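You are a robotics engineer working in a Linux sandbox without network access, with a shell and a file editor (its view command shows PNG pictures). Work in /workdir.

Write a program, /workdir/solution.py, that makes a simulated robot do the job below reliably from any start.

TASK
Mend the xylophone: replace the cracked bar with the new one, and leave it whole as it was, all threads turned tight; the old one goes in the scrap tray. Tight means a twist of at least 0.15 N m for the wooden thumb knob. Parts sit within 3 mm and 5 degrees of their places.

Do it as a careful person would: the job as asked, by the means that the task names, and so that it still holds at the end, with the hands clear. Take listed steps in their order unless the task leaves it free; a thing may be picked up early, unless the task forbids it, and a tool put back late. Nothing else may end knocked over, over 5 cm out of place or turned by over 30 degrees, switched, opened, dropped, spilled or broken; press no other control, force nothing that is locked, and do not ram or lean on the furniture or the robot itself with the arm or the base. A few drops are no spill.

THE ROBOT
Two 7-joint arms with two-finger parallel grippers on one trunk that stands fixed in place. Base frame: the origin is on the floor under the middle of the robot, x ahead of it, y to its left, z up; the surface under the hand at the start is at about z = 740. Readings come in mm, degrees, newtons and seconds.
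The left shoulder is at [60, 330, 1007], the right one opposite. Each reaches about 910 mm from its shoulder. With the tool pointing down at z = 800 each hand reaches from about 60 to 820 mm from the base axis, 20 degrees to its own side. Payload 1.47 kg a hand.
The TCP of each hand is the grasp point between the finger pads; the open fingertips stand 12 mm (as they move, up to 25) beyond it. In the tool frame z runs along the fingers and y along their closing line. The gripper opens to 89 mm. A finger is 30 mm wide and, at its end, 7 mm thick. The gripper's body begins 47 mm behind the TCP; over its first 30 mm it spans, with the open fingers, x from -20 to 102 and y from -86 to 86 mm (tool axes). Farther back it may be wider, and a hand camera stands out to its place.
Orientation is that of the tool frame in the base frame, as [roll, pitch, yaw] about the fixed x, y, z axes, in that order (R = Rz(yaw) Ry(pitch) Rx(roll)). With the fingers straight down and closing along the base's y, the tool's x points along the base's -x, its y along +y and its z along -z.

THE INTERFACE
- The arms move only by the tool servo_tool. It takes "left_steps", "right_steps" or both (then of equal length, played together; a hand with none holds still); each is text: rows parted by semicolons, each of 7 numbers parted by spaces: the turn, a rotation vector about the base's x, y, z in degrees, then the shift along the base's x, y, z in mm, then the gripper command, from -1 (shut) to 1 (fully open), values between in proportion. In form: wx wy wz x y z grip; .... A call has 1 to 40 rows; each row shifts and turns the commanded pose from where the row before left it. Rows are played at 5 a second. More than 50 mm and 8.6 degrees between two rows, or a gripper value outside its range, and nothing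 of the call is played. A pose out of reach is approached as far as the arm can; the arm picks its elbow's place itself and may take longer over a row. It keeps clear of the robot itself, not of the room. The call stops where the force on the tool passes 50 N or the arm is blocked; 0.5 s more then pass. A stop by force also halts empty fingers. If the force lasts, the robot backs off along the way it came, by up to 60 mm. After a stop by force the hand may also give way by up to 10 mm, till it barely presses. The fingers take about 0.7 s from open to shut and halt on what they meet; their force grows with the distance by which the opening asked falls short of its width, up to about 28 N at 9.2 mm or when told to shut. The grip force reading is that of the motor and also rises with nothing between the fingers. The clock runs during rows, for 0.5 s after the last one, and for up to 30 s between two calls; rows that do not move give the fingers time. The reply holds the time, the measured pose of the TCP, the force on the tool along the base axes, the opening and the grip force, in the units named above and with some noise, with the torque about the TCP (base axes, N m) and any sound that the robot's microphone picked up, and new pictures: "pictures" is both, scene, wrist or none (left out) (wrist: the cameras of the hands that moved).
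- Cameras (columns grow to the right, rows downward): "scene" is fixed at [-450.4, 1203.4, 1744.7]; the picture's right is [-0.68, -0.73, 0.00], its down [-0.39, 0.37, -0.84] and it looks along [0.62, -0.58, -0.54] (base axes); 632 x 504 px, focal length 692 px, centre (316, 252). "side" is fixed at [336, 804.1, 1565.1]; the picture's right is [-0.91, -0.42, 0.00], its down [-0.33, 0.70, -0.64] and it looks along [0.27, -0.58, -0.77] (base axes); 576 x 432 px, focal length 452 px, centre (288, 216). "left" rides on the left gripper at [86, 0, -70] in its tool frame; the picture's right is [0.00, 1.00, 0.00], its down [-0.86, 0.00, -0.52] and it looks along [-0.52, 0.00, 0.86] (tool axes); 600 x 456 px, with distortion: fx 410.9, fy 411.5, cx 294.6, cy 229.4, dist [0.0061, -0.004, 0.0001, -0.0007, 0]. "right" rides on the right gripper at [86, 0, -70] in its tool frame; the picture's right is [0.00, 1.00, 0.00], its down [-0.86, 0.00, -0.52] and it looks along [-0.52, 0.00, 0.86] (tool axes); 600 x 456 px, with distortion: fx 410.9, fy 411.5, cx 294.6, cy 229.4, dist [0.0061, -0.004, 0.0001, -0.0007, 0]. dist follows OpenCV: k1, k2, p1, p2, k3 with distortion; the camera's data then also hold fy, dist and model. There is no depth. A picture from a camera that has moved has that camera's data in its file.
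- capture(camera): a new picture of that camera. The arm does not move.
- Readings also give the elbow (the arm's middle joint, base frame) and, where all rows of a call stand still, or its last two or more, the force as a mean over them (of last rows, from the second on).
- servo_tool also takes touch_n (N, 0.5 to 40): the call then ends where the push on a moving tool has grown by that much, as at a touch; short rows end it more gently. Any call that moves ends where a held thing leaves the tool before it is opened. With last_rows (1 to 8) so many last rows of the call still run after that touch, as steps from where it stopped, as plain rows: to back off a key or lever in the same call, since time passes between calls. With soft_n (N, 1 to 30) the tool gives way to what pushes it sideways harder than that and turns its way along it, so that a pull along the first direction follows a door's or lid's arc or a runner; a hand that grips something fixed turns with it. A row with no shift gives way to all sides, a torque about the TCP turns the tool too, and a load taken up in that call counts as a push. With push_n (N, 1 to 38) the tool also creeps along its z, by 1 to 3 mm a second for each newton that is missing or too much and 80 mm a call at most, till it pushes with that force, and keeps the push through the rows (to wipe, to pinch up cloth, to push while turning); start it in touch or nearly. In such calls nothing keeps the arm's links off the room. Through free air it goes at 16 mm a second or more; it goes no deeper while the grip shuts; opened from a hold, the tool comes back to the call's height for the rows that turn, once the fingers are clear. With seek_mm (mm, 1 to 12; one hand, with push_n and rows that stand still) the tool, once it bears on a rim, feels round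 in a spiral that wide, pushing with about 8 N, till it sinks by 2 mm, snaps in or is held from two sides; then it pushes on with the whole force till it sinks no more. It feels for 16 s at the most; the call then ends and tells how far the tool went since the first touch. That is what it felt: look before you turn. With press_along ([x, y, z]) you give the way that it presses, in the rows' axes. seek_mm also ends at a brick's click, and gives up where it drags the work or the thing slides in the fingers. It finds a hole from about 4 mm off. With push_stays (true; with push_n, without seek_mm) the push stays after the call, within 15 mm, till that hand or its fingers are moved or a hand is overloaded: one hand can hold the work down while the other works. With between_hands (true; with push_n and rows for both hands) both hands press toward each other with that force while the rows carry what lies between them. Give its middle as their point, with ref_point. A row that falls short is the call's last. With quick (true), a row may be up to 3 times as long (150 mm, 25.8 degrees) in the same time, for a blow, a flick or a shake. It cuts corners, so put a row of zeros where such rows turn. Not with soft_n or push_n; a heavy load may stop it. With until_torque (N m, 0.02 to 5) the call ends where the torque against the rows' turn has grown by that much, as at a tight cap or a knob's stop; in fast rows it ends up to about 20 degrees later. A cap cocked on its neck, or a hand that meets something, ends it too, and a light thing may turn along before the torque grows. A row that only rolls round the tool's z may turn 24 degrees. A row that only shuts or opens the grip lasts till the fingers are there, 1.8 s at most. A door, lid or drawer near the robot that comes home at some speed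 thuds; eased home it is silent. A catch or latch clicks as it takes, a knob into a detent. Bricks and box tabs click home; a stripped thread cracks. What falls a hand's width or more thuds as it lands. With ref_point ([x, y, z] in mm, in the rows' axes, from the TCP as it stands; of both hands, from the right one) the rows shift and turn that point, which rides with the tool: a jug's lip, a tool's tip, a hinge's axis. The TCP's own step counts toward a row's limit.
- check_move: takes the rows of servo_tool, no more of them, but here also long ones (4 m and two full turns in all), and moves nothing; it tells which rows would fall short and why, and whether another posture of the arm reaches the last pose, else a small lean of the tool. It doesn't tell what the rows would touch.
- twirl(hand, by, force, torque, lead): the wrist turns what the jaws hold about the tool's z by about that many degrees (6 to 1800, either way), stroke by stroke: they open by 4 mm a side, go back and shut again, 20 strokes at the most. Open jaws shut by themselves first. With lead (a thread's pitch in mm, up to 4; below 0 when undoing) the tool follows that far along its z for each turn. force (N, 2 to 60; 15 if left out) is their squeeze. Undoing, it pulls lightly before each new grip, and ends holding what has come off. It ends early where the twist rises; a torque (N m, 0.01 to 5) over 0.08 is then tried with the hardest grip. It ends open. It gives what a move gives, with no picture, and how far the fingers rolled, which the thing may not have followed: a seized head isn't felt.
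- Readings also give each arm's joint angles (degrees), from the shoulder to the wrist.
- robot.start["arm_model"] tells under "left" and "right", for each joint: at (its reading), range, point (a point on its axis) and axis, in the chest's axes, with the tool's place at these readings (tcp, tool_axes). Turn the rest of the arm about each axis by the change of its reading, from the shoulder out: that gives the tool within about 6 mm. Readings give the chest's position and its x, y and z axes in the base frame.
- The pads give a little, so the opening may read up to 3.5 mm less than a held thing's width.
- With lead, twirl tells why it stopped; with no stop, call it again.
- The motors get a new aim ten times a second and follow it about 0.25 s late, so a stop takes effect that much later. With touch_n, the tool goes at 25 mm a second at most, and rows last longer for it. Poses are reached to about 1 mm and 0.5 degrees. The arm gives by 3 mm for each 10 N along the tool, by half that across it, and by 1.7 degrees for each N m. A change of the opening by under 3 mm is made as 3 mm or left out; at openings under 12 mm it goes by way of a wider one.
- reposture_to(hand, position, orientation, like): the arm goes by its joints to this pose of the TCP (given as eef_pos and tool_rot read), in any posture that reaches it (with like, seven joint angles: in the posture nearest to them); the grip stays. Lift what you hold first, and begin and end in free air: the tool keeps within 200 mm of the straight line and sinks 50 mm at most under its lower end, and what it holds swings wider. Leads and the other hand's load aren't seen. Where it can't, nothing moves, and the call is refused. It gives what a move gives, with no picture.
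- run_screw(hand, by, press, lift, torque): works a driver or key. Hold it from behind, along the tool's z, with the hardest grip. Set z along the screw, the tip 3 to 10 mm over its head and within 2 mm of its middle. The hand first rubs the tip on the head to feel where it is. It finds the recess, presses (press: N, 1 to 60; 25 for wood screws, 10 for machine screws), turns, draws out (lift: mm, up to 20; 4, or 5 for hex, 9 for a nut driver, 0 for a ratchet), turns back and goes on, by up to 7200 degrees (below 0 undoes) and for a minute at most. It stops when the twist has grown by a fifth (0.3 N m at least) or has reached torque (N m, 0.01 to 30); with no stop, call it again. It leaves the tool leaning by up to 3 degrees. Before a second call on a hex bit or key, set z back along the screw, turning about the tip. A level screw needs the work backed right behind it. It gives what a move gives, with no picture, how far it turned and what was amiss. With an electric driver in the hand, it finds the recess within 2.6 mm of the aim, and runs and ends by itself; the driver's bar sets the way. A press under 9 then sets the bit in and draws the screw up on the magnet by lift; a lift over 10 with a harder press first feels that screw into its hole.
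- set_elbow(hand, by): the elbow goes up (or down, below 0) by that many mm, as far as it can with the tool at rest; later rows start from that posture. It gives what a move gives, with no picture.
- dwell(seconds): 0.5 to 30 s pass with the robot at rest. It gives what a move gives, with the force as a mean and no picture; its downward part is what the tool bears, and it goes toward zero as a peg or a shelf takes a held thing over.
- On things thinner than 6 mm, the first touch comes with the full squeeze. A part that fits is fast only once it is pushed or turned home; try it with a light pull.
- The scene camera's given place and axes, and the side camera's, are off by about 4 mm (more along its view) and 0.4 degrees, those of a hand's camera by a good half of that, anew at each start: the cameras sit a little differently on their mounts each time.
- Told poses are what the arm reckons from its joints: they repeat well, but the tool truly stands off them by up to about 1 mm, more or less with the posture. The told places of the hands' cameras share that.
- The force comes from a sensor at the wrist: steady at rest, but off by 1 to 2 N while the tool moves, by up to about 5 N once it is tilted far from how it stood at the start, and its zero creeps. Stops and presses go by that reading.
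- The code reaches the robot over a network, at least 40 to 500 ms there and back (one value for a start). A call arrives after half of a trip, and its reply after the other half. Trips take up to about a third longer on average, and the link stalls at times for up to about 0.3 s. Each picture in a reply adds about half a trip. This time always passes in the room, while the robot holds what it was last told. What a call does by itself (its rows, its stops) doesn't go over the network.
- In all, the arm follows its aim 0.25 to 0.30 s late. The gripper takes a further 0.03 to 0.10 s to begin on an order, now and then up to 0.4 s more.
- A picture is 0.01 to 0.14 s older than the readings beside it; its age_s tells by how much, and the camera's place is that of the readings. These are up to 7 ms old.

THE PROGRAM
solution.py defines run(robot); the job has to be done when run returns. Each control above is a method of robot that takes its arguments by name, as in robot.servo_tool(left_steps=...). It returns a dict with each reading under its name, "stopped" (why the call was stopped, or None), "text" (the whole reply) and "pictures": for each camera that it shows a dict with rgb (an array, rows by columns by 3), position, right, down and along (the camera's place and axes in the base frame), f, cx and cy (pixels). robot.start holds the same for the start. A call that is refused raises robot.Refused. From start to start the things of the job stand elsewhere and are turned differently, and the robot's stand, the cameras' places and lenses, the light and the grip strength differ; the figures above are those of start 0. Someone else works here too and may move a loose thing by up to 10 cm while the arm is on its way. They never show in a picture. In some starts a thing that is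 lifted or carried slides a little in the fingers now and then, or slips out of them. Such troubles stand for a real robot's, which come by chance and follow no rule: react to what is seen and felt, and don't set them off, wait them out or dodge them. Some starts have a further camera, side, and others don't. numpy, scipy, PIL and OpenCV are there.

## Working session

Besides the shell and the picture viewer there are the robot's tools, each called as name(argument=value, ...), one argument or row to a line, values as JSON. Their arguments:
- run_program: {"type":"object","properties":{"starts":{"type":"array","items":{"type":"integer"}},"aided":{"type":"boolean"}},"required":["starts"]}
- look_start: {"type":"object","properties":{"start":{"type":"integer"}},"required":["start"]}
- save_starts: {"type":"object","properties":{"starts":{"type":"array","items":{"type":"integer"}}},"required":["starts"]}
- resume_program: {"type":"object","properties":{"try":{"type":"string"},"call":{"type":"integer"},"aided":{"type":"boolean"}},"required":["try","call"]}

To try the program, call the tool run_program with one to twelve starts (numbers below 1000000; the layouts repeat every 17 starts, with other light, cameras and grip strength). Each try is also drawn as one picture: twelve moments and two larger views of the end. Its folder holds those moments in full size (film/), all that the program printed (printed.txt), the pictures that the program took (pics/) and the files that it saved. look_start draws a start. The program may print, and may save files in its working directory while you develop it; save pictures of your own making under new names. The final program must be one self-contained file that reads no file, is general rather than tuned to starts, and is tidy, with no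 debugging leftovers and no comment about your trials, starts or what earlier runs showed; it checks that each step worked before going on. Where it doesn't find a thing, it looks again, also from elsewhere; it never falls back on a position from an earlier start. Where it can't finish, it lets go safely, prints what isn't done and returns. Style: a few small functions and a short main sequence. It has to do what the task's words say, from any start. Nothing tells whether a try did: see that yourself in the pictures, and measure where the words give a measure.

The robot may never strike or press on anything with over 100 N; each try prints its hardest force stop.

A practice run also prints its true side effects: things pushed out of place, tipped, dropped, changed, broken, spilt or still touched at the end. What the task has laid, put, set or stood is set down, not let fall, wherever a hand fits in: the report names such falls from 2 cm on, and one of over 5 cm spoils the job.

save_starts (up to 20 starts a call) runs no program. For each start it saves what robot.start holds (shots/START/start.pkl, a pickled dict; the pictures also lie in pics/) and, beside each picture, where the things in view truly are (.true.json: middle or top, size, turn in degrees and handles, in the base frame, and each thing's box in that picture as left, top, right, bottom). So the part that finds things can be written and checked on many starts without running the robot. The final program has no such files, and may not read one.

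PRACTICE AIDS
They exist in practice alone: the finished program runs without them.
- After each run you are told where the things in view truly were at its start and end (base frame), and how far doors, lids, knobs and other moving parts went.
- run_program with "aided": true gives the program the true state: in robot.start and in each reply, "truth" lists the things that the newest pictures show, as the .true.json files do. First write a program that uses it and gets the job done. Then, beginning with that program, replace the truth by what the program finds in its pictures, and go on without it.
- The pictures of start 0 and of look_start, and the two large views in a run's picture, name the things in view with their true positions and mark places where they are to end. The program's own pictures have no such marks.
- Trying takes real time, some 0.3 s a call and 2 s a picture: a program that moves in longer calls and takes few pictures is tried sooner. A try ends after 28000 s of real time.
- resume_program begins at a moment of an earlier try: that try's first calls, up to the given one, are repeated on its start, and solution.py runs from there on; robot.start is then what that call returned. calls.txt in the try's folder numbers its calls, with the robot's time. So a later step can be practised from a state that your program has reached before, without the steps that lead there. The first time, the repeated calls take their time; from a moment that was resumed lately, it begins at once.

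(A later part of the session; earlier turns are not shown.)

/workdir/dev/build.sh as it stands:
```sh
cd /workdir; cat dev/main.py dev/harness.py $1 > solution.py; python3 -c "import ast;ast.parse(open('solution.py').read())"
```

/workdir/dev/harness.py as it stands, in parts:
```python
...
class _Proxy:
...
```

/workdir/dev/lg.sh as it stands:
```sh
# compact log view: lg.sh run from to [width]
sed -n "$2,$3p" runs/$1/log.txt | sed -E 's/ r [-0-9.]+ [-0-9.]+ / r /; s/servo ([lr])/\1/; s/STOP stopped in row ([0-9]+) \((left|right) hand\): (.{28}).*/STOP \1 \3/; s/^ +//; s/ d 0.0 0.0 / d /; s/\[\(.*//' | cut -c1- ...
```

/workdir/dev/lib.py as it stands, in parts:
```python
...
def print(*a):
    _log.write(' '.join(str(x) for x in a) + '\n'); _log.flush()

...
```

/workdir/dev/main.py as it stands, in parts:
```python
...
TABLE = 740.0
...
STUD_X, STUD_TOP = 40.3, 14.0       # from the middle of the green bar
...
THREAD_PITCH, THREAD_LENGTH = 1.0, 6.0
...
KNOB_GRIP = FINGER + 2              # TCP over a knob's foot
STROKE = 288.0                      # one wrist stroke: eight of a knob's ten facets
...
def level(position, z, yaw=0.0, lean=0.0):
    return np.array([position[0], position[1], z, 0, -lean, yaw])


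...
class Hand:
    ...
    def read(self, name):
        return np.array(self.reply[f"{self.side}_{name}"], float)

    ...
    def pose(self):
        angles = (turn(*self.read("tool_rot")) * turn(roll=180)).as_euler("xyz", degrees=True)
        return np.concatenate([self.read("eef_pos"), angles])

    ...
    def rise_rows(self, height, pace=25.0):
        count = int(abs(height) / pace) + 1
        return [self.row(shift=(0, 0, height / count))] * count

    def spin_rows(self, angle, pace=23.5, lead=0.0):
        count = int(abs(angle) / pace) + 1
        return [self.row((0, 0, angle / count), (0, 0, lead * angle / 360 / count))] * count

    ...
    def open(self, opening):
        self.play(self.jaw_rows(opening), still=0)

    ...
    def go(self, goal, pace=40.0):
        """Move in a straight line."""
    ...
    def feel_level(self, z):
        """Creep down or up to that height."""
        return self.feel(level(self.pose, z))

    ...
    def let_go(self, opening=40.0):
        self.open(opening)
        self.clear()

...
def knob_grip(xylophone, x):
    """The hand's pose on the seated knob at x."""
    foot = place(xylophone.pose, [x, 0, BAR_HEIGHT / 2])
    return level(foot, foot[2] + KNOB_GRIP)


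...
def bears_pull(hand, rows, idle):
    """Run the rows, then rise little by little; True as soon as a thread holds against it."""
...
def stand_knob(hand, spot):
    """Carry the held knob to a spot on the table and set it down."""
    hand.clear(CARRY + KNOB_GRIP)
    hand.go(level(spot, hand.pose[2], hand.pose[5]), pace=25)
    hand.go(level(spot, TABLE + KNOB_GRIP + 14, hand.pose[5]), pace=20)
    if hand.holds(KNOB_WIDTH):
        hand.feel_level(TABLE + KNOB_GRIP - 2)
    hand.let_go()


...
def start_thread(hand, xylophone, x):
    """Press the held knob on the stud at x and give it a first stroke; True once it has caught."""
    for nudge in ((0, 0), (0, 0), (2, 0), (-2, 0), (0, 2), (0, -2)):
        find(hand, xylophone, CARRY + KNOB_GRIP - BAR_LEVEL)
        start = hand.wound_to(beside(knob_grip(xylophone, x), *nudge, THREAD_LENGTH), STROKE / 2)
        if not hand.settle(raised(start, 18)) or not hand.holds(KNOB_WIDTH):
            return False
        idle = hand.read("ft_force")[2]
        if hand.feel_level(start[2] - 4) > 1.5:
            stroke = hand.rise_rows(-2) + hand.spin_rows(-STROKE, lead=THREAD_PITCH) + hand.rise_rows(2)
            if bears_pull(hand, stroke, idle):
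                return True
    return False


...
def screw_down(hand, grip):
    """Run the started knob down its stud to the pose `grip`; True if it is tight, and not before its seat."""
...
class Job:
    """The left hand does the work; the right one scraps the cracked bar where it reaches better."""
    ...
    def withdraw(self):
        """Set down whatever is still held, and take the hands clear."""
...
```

```bash
cd /workdir; cp dev/main.py dev/main_029.py; python3 - <<'E'
p='dev/main.py'; s=open(p).read()
old='''        if hand.feel_level(start[2] - 4) > 1.5:
            stroke = hand.rise_rows(-2) + hand.spin_rows(-STROKE, lead=THREAD_PITCH) + hand.rise_rows(2)
            if bears_pull(hand, stroke, idle):
                return True
'''
new='''        hand.feel_level(start[2] - 5)
        stroke = hand.rise_rows(-2) + hand.spin_rows(-STROKE, lead=THREAD_PITCH) + hand.rise_rows(2)
        if bears_pull(hand, stroke, idle):
            return True
'''
assert old in s; s=s.replace(old,new)
old='''    hand.go(level(spot, TABLE + KNOB_GRIP + 14, hand.pose[5]), pace=20)
'''
assert old in s; s=s.replace(old,'')
open(p,'w').write(s)
E
cat dev/harness.py; cat dev/e_tight.py; cat dev/build.sh; ls dev; grep "#228 \|#233 " runs/029_start111/log.txt | cut -c150-; sed -n 225,236p runs/029_start111/calls.txt | cut -c1-200
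```

```text
# ================= development harness (not part of the final program) =================
import pickle as _pk, functools as _ft, traceback as _tb
_log = open('log.txt', 'w')
_depth = [0]; _n = [0]
np.set_printoptions(precision=1, suppress=True, linewidth=200)
def _w(*a):
    _log.write(' ' * _depth[0] + ' '.join(str(x) for x in a) + '\n'); _log.flush()
def _short(v):
    if isinstance(v, Hand): return v.side
    if isinstance(v, Thing): return v.name
    if isinstance(v, View): return 'pic%d' % getattr(v, 'n', -1)
    if isinstance(v, Slab): return v.colour
    if isinstance(v, (list, tuple)): return '(' + ', '.join(_short(x) for x in v) + ')'
    if isinstance(v, (float, np.floating)): return '%.2f' % v
    if callable(v) or isinstance(v, (range, _Proxy, Job)): return '_'
    return ' '.join(str(v).split())[:90]
def _trace(f, enter=True):
    @_ft.wraps(f)
    def g(*a, **k):
        if enter: _w('>', f.__name__, _short(a), k or '')
        _depth[0] += 1
        try: r = f(*a, **k)
        finally: _depth[0] -= 1
        _w('<', f.__name__, '' if enter else _short(a[:2]), '=', _short(r))
        return r
    return g
class _Proxy:
    def __init__(s, r): s._r = r; s.start = r.start; s.Refused = r.Refused
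    def __getattr__(s, name):
        def call(**k):
            _n[0] += 1
            try: r = getattr(s._r, name)(**k)
            except s.Refused as e: _w('REFUSED', name, e); raise
            if name == 'capture':
                T = [(t['name'][:6], [int(c) for c in t['centre']], int(t['yaw']), t['tilt']) for t in r.get('truth') or []
                     if 'xylo' in t['name'] or 'new' in t['name'] or 'crack' in t['name'] or ('knob' in t['name'] and (t['centre'][2] != 790 or t['tilt']))]
                _w('#%d' % _n[0], 'capture', k['camera'], T or '')
            else:
                h = 'right' if 'right_steps' in k or k.get('hand') == 'right' else 'left'
                rows = np.array([[float(x) for x in q.split()] for q in k[h + '_steps'].split(';')]) if name == 'servo_tool' else np.zeros((1, 7))
                _w('#%d' % _n[0], r['time'], name[:5], h[0], len(rows), 'd', *rows[:, [3, 4, 5, 2]].sum(0).round(1), '| p', *r[h + '_eef_pos'], 'r', *r[h + '_tool_rot'], 'J', *[int(r[h + '_joint angles'][j]) for j in (0, 1, 2, 6)],
                   'F', *r[h + '_ft_force'], 'T', r[h + '_torque'][2], 'op', r[h + '_opening'], ('STOP ' + r['stopped'][:110]) if r['stopped'] else '',
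                   *[l for l in r['text'].split('\n') if 'sound' in l.lower() or 'hear' in l.lower() or 'out of reach' in l])
            return r
        return call
_vi = View.__init__
def _vinit(s, *a, **k): _vi(s, *a, **k); s.n = _n[0]
View.__init__ = _vinit
for _name, _f in list(globals().items()):
    if callable(_f) and getattr(_f, '__module__', None) == __name__ and not isinstance(_f, type) and not _name.startswith('_'):
        if _name in ('match', 'fit', 'least_lean'): globals()[_name] = _trace(_f, False)
        elif _f.__code__.co_varnames[:1] in (('hand',), ('hands',)) and _name not in ('places_to_look', 'regrip', 'bears_pull'): globals()[_name] = _trace(_f)
for _name, _f in list(vars(Job).items()):
    if callable(_f) and _name[0] != '_' and _name not in ('scrap_place', 'on_studs'): setattr(Job, _name, _trace(_f))
_run = run
def run(robot):
    try: _run(_Proxy(robot))
    except Exception as e: _w(_tb.format_exc()); print('CRASH', repr(e))

def run(robot):
    robot = _Proxy(robot); job = Job(robot); h = job.left
    job.right.rest()
    def truth():
        T = robot.capture(camera='scene')['truth']
        x = [t for t in T if 'xylo' in t['name']][0]
        g = np.array(x['centre'], float) + turn(yaw=x['yaw'] + 90).apply([-STUD_X, -54, 0])
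        k = min((t for t in T if 'knob' in t['name']), key=lambda t: apart(t['centre'], g))
        return k, x
    def rep(tag):
        k, x = truth(); _w('RESULT', tag, 'knob-xylo yaw', k['yaw'] - x['yaw'], 'xylo', x['centre'], x['yaw'], 'knob', k['centre'], 'gf', h.read('grasp_force'), 't', h.reply['time']); return k
    def tw(**k):
        h.reply = robot.twirl(hand='left', **k); _w('RESULT twirl', k, h.reply['stopped'], '|', ' '.join(l for l in h.reply['text'].split('\n') if not l.startswith(('left_', 'right_', 'chest', 'time')))[:300]); h.jaws = h.read('opening') / 44.5 - 1
    k = rep('start')
    grip = h.wound_to(level(k['centre'], 809), 0)
    h.open(35); h.go(raised(grip, 150)); h.settle(raised(grip, 28)); h.feel(809)
    def loosen():
        k, _ = truth()
        regrip(h, h.wound_to(level(k['centre'], 809), -30)); h.shut(); h.play(h.spin_rows(108)); rep('loosened'); h.open(35)
    loosen(); tw(by=200, torque=0.2, lead=1); rep('twirl .2')
    loosen(); tw(by=200, torque=0.3, lead=1); rep('twirl .3')
    loosen(); h.shut(); h.play(h.spin_rows(-200, 23.5), until_torque=0.1); rep('fast .1'); h.play(h.spin_rows(-54, 3)); rep('+54 slow'); h.open(35); rep('open')
    loosen(); h.shut(); h.play(h.spin_rows(-200, 6), until_torque=0.18); rep('slow .18'); h.play(h.spin_rows(-54, 6)); rep('+54 mid'); h.open(35); rep('open')
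    h.shut(); ok = h.play(h.spin_rows(-54, 3), until_torque=0.2); rep('check .2 %s' % ok); h.open(35)
    h.clear()
cd /workdir; cat dev/main.py dev/harness.py $1 > solution.py; python3 -c "import ast;ast.parse(open('solution.py').read())"
a.jpg
a.png
b.jpg
build.sh
col.py
cols.pkl
e1.py
e10.py
e11.py
e12.py
e2.py
e3.py
e4.py
e5.py
e6.py
e7.py
e8.py
e9.py
e_drop.py
e_reach.py
e_tight.py
gath.py
geo.py
harness.py
kin.py
ld.py
lg.sh
lib.py
lib2.py
m.png
m_left_0.jpg
m_left_1.jpg
m_right_0.jpg
m_right_1.jpg
m_scene_0.jpg
m_scene_1.jpg
main.py
main_020.py
main_021.py
main_024.py
main_028.py
main_029.py
mont.py
st.py
sum2.py
sumry.py
t1.py
t10.py
t11.py
t12.py
t13.py
t14.py
t15.py
t16.py
t17.py
t18.py
t2.py
t3.py
t4.py
t5.py
t6.py
t7.py
t8.py
t9.py
tq.py
vision.py
 (left hand): the force on the tool changed by as much as was asked; the commanded pose now li
 9 (left hand): the force on the tool changed by as much as was asked; the commanded pose now li
225 496.4 s capture
226 501.5 s servo_tool
227 502.6 s servo_tool
228 505.6 s servo_tool
229 506.6 s servo_tool
230 510.9 s servo_tool
231 511.0 s capture
232 516.0 s servo_tool
233 518.8 s servo_tool
234 519.8 s servo_tool
235 524.0 s servo_tool
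236 524.1 s capture
```

```bash
cd /workdir; grep -m1 -A0 "fit ((pic231)" runs/029_start111/log.txt; cat > dev/e_thread.py <<'E'

def run(robot):
    robot = _Proxy(robot); job = Job(robot); h = job.left
    h.jaws = -1; h.mount = np.array([-1.8, -0.7, 3.8, 0, -0.1, 0]); job.xylophone.pose = np.array([640.4, 57.7, 775.8, 0, 0, -0.3])
    ok = start_thread(h, job.xylophone, -STUD_X)
    if ok:
        print('tight', screw_down(h, knob_grip(job.xylophone, -STUD_X))); h.let_go(35)
    job.withdraw()
E
sh dev/build.sh dev/e_thread.py; sed -n 220,224p runs/029_start111/calls.txt
```

```text
   < fit ((pic231), (red, orange, yellow, blue)) = ([643.8 54. 775.9 0. 0. 1. ], [-1.8 -0.7 3.8 -0. -0.1 -0. ], 53.42)
220 490.0 s servo_tool
221 492.0 s servo_tool
222 493.2 s servo_tool
223 494.7 s servo_tool
224 496.3 s servo_tool
```

resume_program(
  try="029_start111",
  call=222,
  aided=true,
)

```text
start 111: the program ran to its end; ended at 595 s after 44 calls; force stops 0; side effects: none; picture: runs/030_start111/film.png
truly, at the start (base frame, mm): toy xylophone middle [641.0, 113.0, 765.0], turned -90.0 degrees; red bar middle [641.0, 221.0, 776.0], turned -90.0 degrees; orange bar middle [641.0, 167.0, 776.0], turned -90.0 degrees; yellow bar middle [641.0, 113.0, 776.0], turned -90.0 degrees; new bar middle [636.0, 413.0, 758.0], turned -62.0 degrees; blue bar middle [641.0, 5.0, 776.0], turned -90.0 degrees; wooden thumb knob middle [591.0, 221.0, 790.0], turned -90.0 degrees; wooden thumb knob middle [690.0, 221.0, 790.0], turned -90.0 degrees; wooden thumb knob middle [594.0, 167.0, 790.0], turned -90.0 degrees; wooden thumb knob middle [687.0, 167.0, 790.0], turned -90.0 degrees; wooden thumb knob middle [597.0, 113.0, 790.0], turned -90.0 degrees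; wooden thumb knob middle [684.0, 113.0, 790.0], turned -90.0 degrees; wooden thumb knob middle [600.0, 59.0, 790.0], turned -90.0 degrees; wooden thumb knob middle [681.0, 59.0, 790.0], turned -90.0 degrees; wooden thumb knob middle [603.0, 5.0, 790.0], turned -90.0 degrees; wooden thumb knob middle [678.0, 5.0, 790.0], turned -90.0 degrees
truly, at the end (base frame, mm): toy xylophone middle [640.0, 111.0, 765.0], turned -90.0 degrees; red bar middle [641.0, 219.0, 776.0], turned -90.0 degrees; orange bar middle [640.0, 165.0, 776.0], turned -90.0 degrees; yellow bar middle [640.0, 111.0, 776.0], turned -90.0 degrees; new bar middle [640.0, 58.0, 776.0], turned -91.0 degrees; blue bar middle [639.0, 3.0, 776.0], turned -90.0 degrees; wooden thumb knob middle [591.0, 220.0, 790.0], turned -90.0 degrees; wooden thumb knob middle [690.0, 219.0, 790.0], turned -90.0 degrees; wooden thumb knob middle [594.0, 166.0, 790.0], turned -90.0 degrees; wooden thumb knob middle [687.0, 165.0, 790.0], turned -90.0 degrees; wooden thumb knob middle [596.0, 112.0, 790.0], turned -90.0 degrees; wooden thumb knob middle [683.0, 111.0, 790.0], turned -90.0 degrees; wooden thumb knob middle [599.0, 58.0, 790.0], turned 152.0 degrees; wooden thumb knob middle [680.0, 57.0, 790.0], turned 161.0 degrees; wooden thumb knob middle [602.0, 4.0, 790.0], turned -90.0 degrees; wooden thumb knob middle [676.0, 3.0, 790.0], turned -90.0 degrees
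tight True
```

```bash
cd /workdir; sh dev/lg.sh 030_start111 1 70 170 | grep -v "< match"
```

```text
> start_thread (left, xylophone, -40.30) 
> find (left, xylophone, 57.00) 
#1 494.7 l 4 d 65.5 0.0 | p 512.6 27.2 832.3 r 0.1 J 40 23 -7 31 F -0.3 -0.3 0.5 T -0.01 op 24.8 
#2 496.4 l 5 d 127.8 30.5 0.5 -0.4 | p 639.7 58.3 833.0 r 0.1 J 30 41 -7 21 F -0.3 -0.1 0.2 T -0.01 op 24.8 
#3 capture left 
< fit ((pic3), (red, orange, yellow, blue)) = ([640.3 57.8 775.9 0. 0. -0.2], [-1.8 -0.7 3.8 0. -0.1 0. ], 53.42)
< find  = [640.3 57.8 775.9 0. 0. -0.2]
#4 501.5 l 18 d -39.7 -0.4 -0.1 122.4 | p 601.5 58.1 833.1 r 122.1 J 51 38 -31 134 F -0.4 0.0 -0.4 T -0.01 op 24.8 
#5 502.6 l 2 d -1.5 -0.2 -0.2 0.4 | p 599.1 58.0 833.3 r 122.6 J 51 38 -31 135 F -0.1 -0.2 0.0 T -0.01 op 24.8 
#6 503.7 l 2 d 0.9 -0.1 -0.4 -0.1 | p 600.4 57.2 833.0 r 122.6 J 52 38 -32 135 F 0.0 -0.3 -0.1 T 0.0 op 24.8 
#7 506.5 l 10 d -23.1 0.0 | p 600.4 57.4 811.9 r 122.5 J 51 40 -31 135 F -0.6 0.1 0.9 T -0.01 op 24.8 STOP 10 the force on the tool change
#8 511.0 l 19 d 1.7 -288.0 | p 600.1 58.1 811.7 r -165.2 J 7 38 24 -127 F -0.3 1.9 -4.0 T 0.0 op 24.8 
< start_thread  = True
> screw_down (left, [600. 57.9 808.9 0. -0. 0. ]) 
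#9 515.4 l 14 d 0.0 271.0 | p 600.5 58.2 813.2 r 105.5 J 48 38 -26 119 F -0.4 -0.2 -0.1 T -0.01 op 34.7 
#10 516.5 l 2 d -0.4 -0.1 0.9 0.3 | p 599.9 57.7 814.1 r 105.9 J 48 38 -26 120 F -0.3 -0.1 -0.2 T -0.01 op 34.7 
#11 517.5 l 1 d 0.0 0.0 | p 599.7 57.6 814.1 r 105.8 J 48 38 -26 120 F -0.9 -0.3 0.1 T -0.02 op 24.8 
#12 521.8 l 14 d -0.8 -288.0 | p 599.8 57.6 813.4 r 178.0 J 4 39 27 -142 F -1.3 0.4 2.2 T -0.03 op 24.8 
#13 525.6 l 15 d 0.0 287.8 | p 600.3 57.4 813.1 r 105.8 J 47 39 -26 120 F -0.4 0.1 -0.2 T -0.01 op 34.7 
#14 526.7 l 2 d -0.2 0.7 0.2 0.0 | p 599.3 58.2 813.2 r 105.9 J 47 38 -25 120 F -0.3 0.2 -0.2 T -0.02 op 34.7 
#15 527.7 l 1 d 0.0 0.0 | p 599.3 58.2 813.3 r 105.8 J 47 38 -25 120 F -0.7 -0.1 0.1 T -0.02 op 24.3 
#16 531.1 l 14 d -0.8 -288.0 | p 598.9 57.6 812.4 r 177.3 J 3 39 28 -142 F -2.1 -0.6 2.6 T 0.01 op 24.3 
#17 535.0 l 15 d 0.0 288.5 | p 599.6 58.1 811.0 r 106.3 J 47 38 -25 120 F -0.2 -0.1 -0.2 T -0.02 op 35.2 
#18 536.0 l 2 d 0.5 0.0 1.5 -0.5 | p 600.5 58.4 813.8 r 105.7 J 47 38 -25 120 F -0.2 -0.4 -0.1 T -0.01 op 35.2 
#19 537.1 l 1 d 0.0 0.0 | p 599.9 58.0 812.7 r 105.7 J 47 38 -25 120 F -1.8 -0.6 0.6 T -0.03 op 24.8 
#20 541.3 l 14 d -0.8 -288.0 | p 599.4 57.9 812.1 r 177.3 J 3 39 28 -142 F -3.3 -0.7 0.5 T 0.0 op 24.8 
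#21 545.2 l 15 d 0.0 288.5 | p 600.5 57.8 812.0 r 106.4 J 47 38 -25 121 F -0.6 0.5 -0.3 T -0.01 op 35.2 
#22 546.2 l 2 d -0.4 0.3 -0.3 -0.6 | p 599.8 58.7 811.9 r 105.8 J 47 38 -25 120 F -0.5 0.1 -0.1 T 0.0 op 35.2 
#23 547.5 l 1 d 0.0 0.0 | p 599.6 58.5 811.9 r 105.8 J 47 38 -25 120 F -0.9 -0.2 0.2 T 0.01 op 24.0 
#24 550.9 l 14 d -0.8 -288.0 | p 599.3 58.0 811.2 r 177.3 J 4 39 27 -143 F -2.2 -1.3 2.6 T 0.02 op 24.0 
#25 554.7 l 15 d 0.0 288.5 | p 600.0 59.1 810.5 r 106.5 J 48 39 -26 120 F -0.5 -0.6 -0.1 T -0.01 op 35.2 
#26 555.8 l 2 d 0.1 -1.0 0.4 -0.7 | p 599.5 57.5 810.4 r 105.6 J 48 39 -26 120 F -0.2 -0.2 -0.2 T -0.01 op 35.2 
#27 556.8 l 1 d 0.0 0.0 | p 599.6 57.7 810.5 r 105.7 J 48 39 -26 120 F 0.0 0.0 0.0 T 0.0 op 24.8 
#28 561.5 l 14 d -0.8 -288.0 | p 599.8 57.8 809.4 r 177.5 J 4 39 28 -142 F 0.4 0.2 0.0 T -0.03 op 24.8 
#29 565.3 l 15 d 0.0 288.3 | p 600.2 57.9 809.9 r 105.8 J 47 39 -25 120 F -0.2 -0.3 -0.2 T -0.01 op 34.7 
#30 566.4 l 2 d -0.1 0.2 0.2 0.0 | p 600.2 58.0 809.5 r 105.7 J 47 38 -26 120 F -0.1 -0.2 0.0 T -0.01 op 34.7 
#31 567.4 l 1 d 0.0 0.0 | p 599.7 57.8 809.5 r 105.7 J 47 38 -26 120 F -1.5 0.1 0.5 T -0.01 op 24.8 
#32 571.3 l 14 d -0.8 -288.0 | p 599.8 57.7 808.6 r 178.0 J 4 39 28 -141 F -0.4 0.4 -0.3 T -0.03 op 24.8 
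#33 575.1 l 15 d 0.0 287.8 | p 600.0 57.8 808.1 r 105.8 J 47 39 -25 120 F 0.0 -0.1 0.2 T -0.02 op 34.7 
#34 576.2 l 2 d 0.1 0.3 1.2 0.0 | p 599.9 57.4 809.1 r 105.7 J 47 39 -25 120 F -0.3 -0.2 -0.1 T 0.0 op 34.7 
#35 577.2 l 1 d 0.0 0.0 | p 599.3 58.5 809.1 r 105.7 J 47 39 -25 120 F -2.5 1.2 0.8 T -0.02 op 24.3 
#36 579.4 l 14 d -0.8 -288.0 | p 599.5 57.7 808.7 r -42.0 J 25 35 1 -14 F -0.8 0.1 0.2 T -0.26 op 24.0 STOP 9 the torque grew by the amoun
> tighten (left) 
#37 582.1 l 7 d 0.0 104.0 | p 599.9 57.8 808.5 r 62.4 J 40 37 -17 81 F -0.4 -0.2 0.1 T -0.01 op 35.2 
#38 583.1 l 2 d -0.4 -0.1 0.2 -0.4 | p 599.1 57.5 808.6 r 62.0 J 40 37 -17 81 F -0.3 0.2 -0.2 T 0.0 op 35.2 
#39 584.4 l 1 d 0.0 0.0 | p 599.1 57.5 808.6 r 62.0 J 40 37 -17 81 F 0.2 -0.1 -0.4 T -0.01 op 24.8 
#40 586.9 l 22 d 0.0 -60.0 | p 598.9 57.5 808.6 r 45.0 J 38 36 -13 65 F -1.4 0.8 0.2 T -0.13 op 24.3 STOP 7 the torque grew by the amoun
#41 590.4 l 14 d 0.0 -36.0 | p 598.7 57.8 808.4 r 9.3 J 32 35 -6 33 F -0.5 0.1 -0.2 T 0.08 op 24.8 
< tighten  = True
< screw_down  = True
#42 591.4 l 1 d 0.0 0.0 | p 598.8 57.7 808.5 r 9.3 J 32 35 -6 33 F -0.1 -0.2 -0.1 T 0.0 op 34.7 
#43 592.9 l 4 d 51.5 0.0 | p 598.7 57.6 860.3 r 9.3 J 32 31 -7 34 F -0.4 -0.1 -0.3 T 0.0 op 34.7 
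> withdraw (_) 
#44 594.5 l 5 d 79.7 0.0 | p 598.9 57.9 940.3 r 9.3 J 32 27 -7 34 F -0.2 0.0 -0.5 T -0.01 op 34.7 
< withdraw  = None
```

```bash
cd /workdir; sh dev/build.sh
```

```text
(no output)
```

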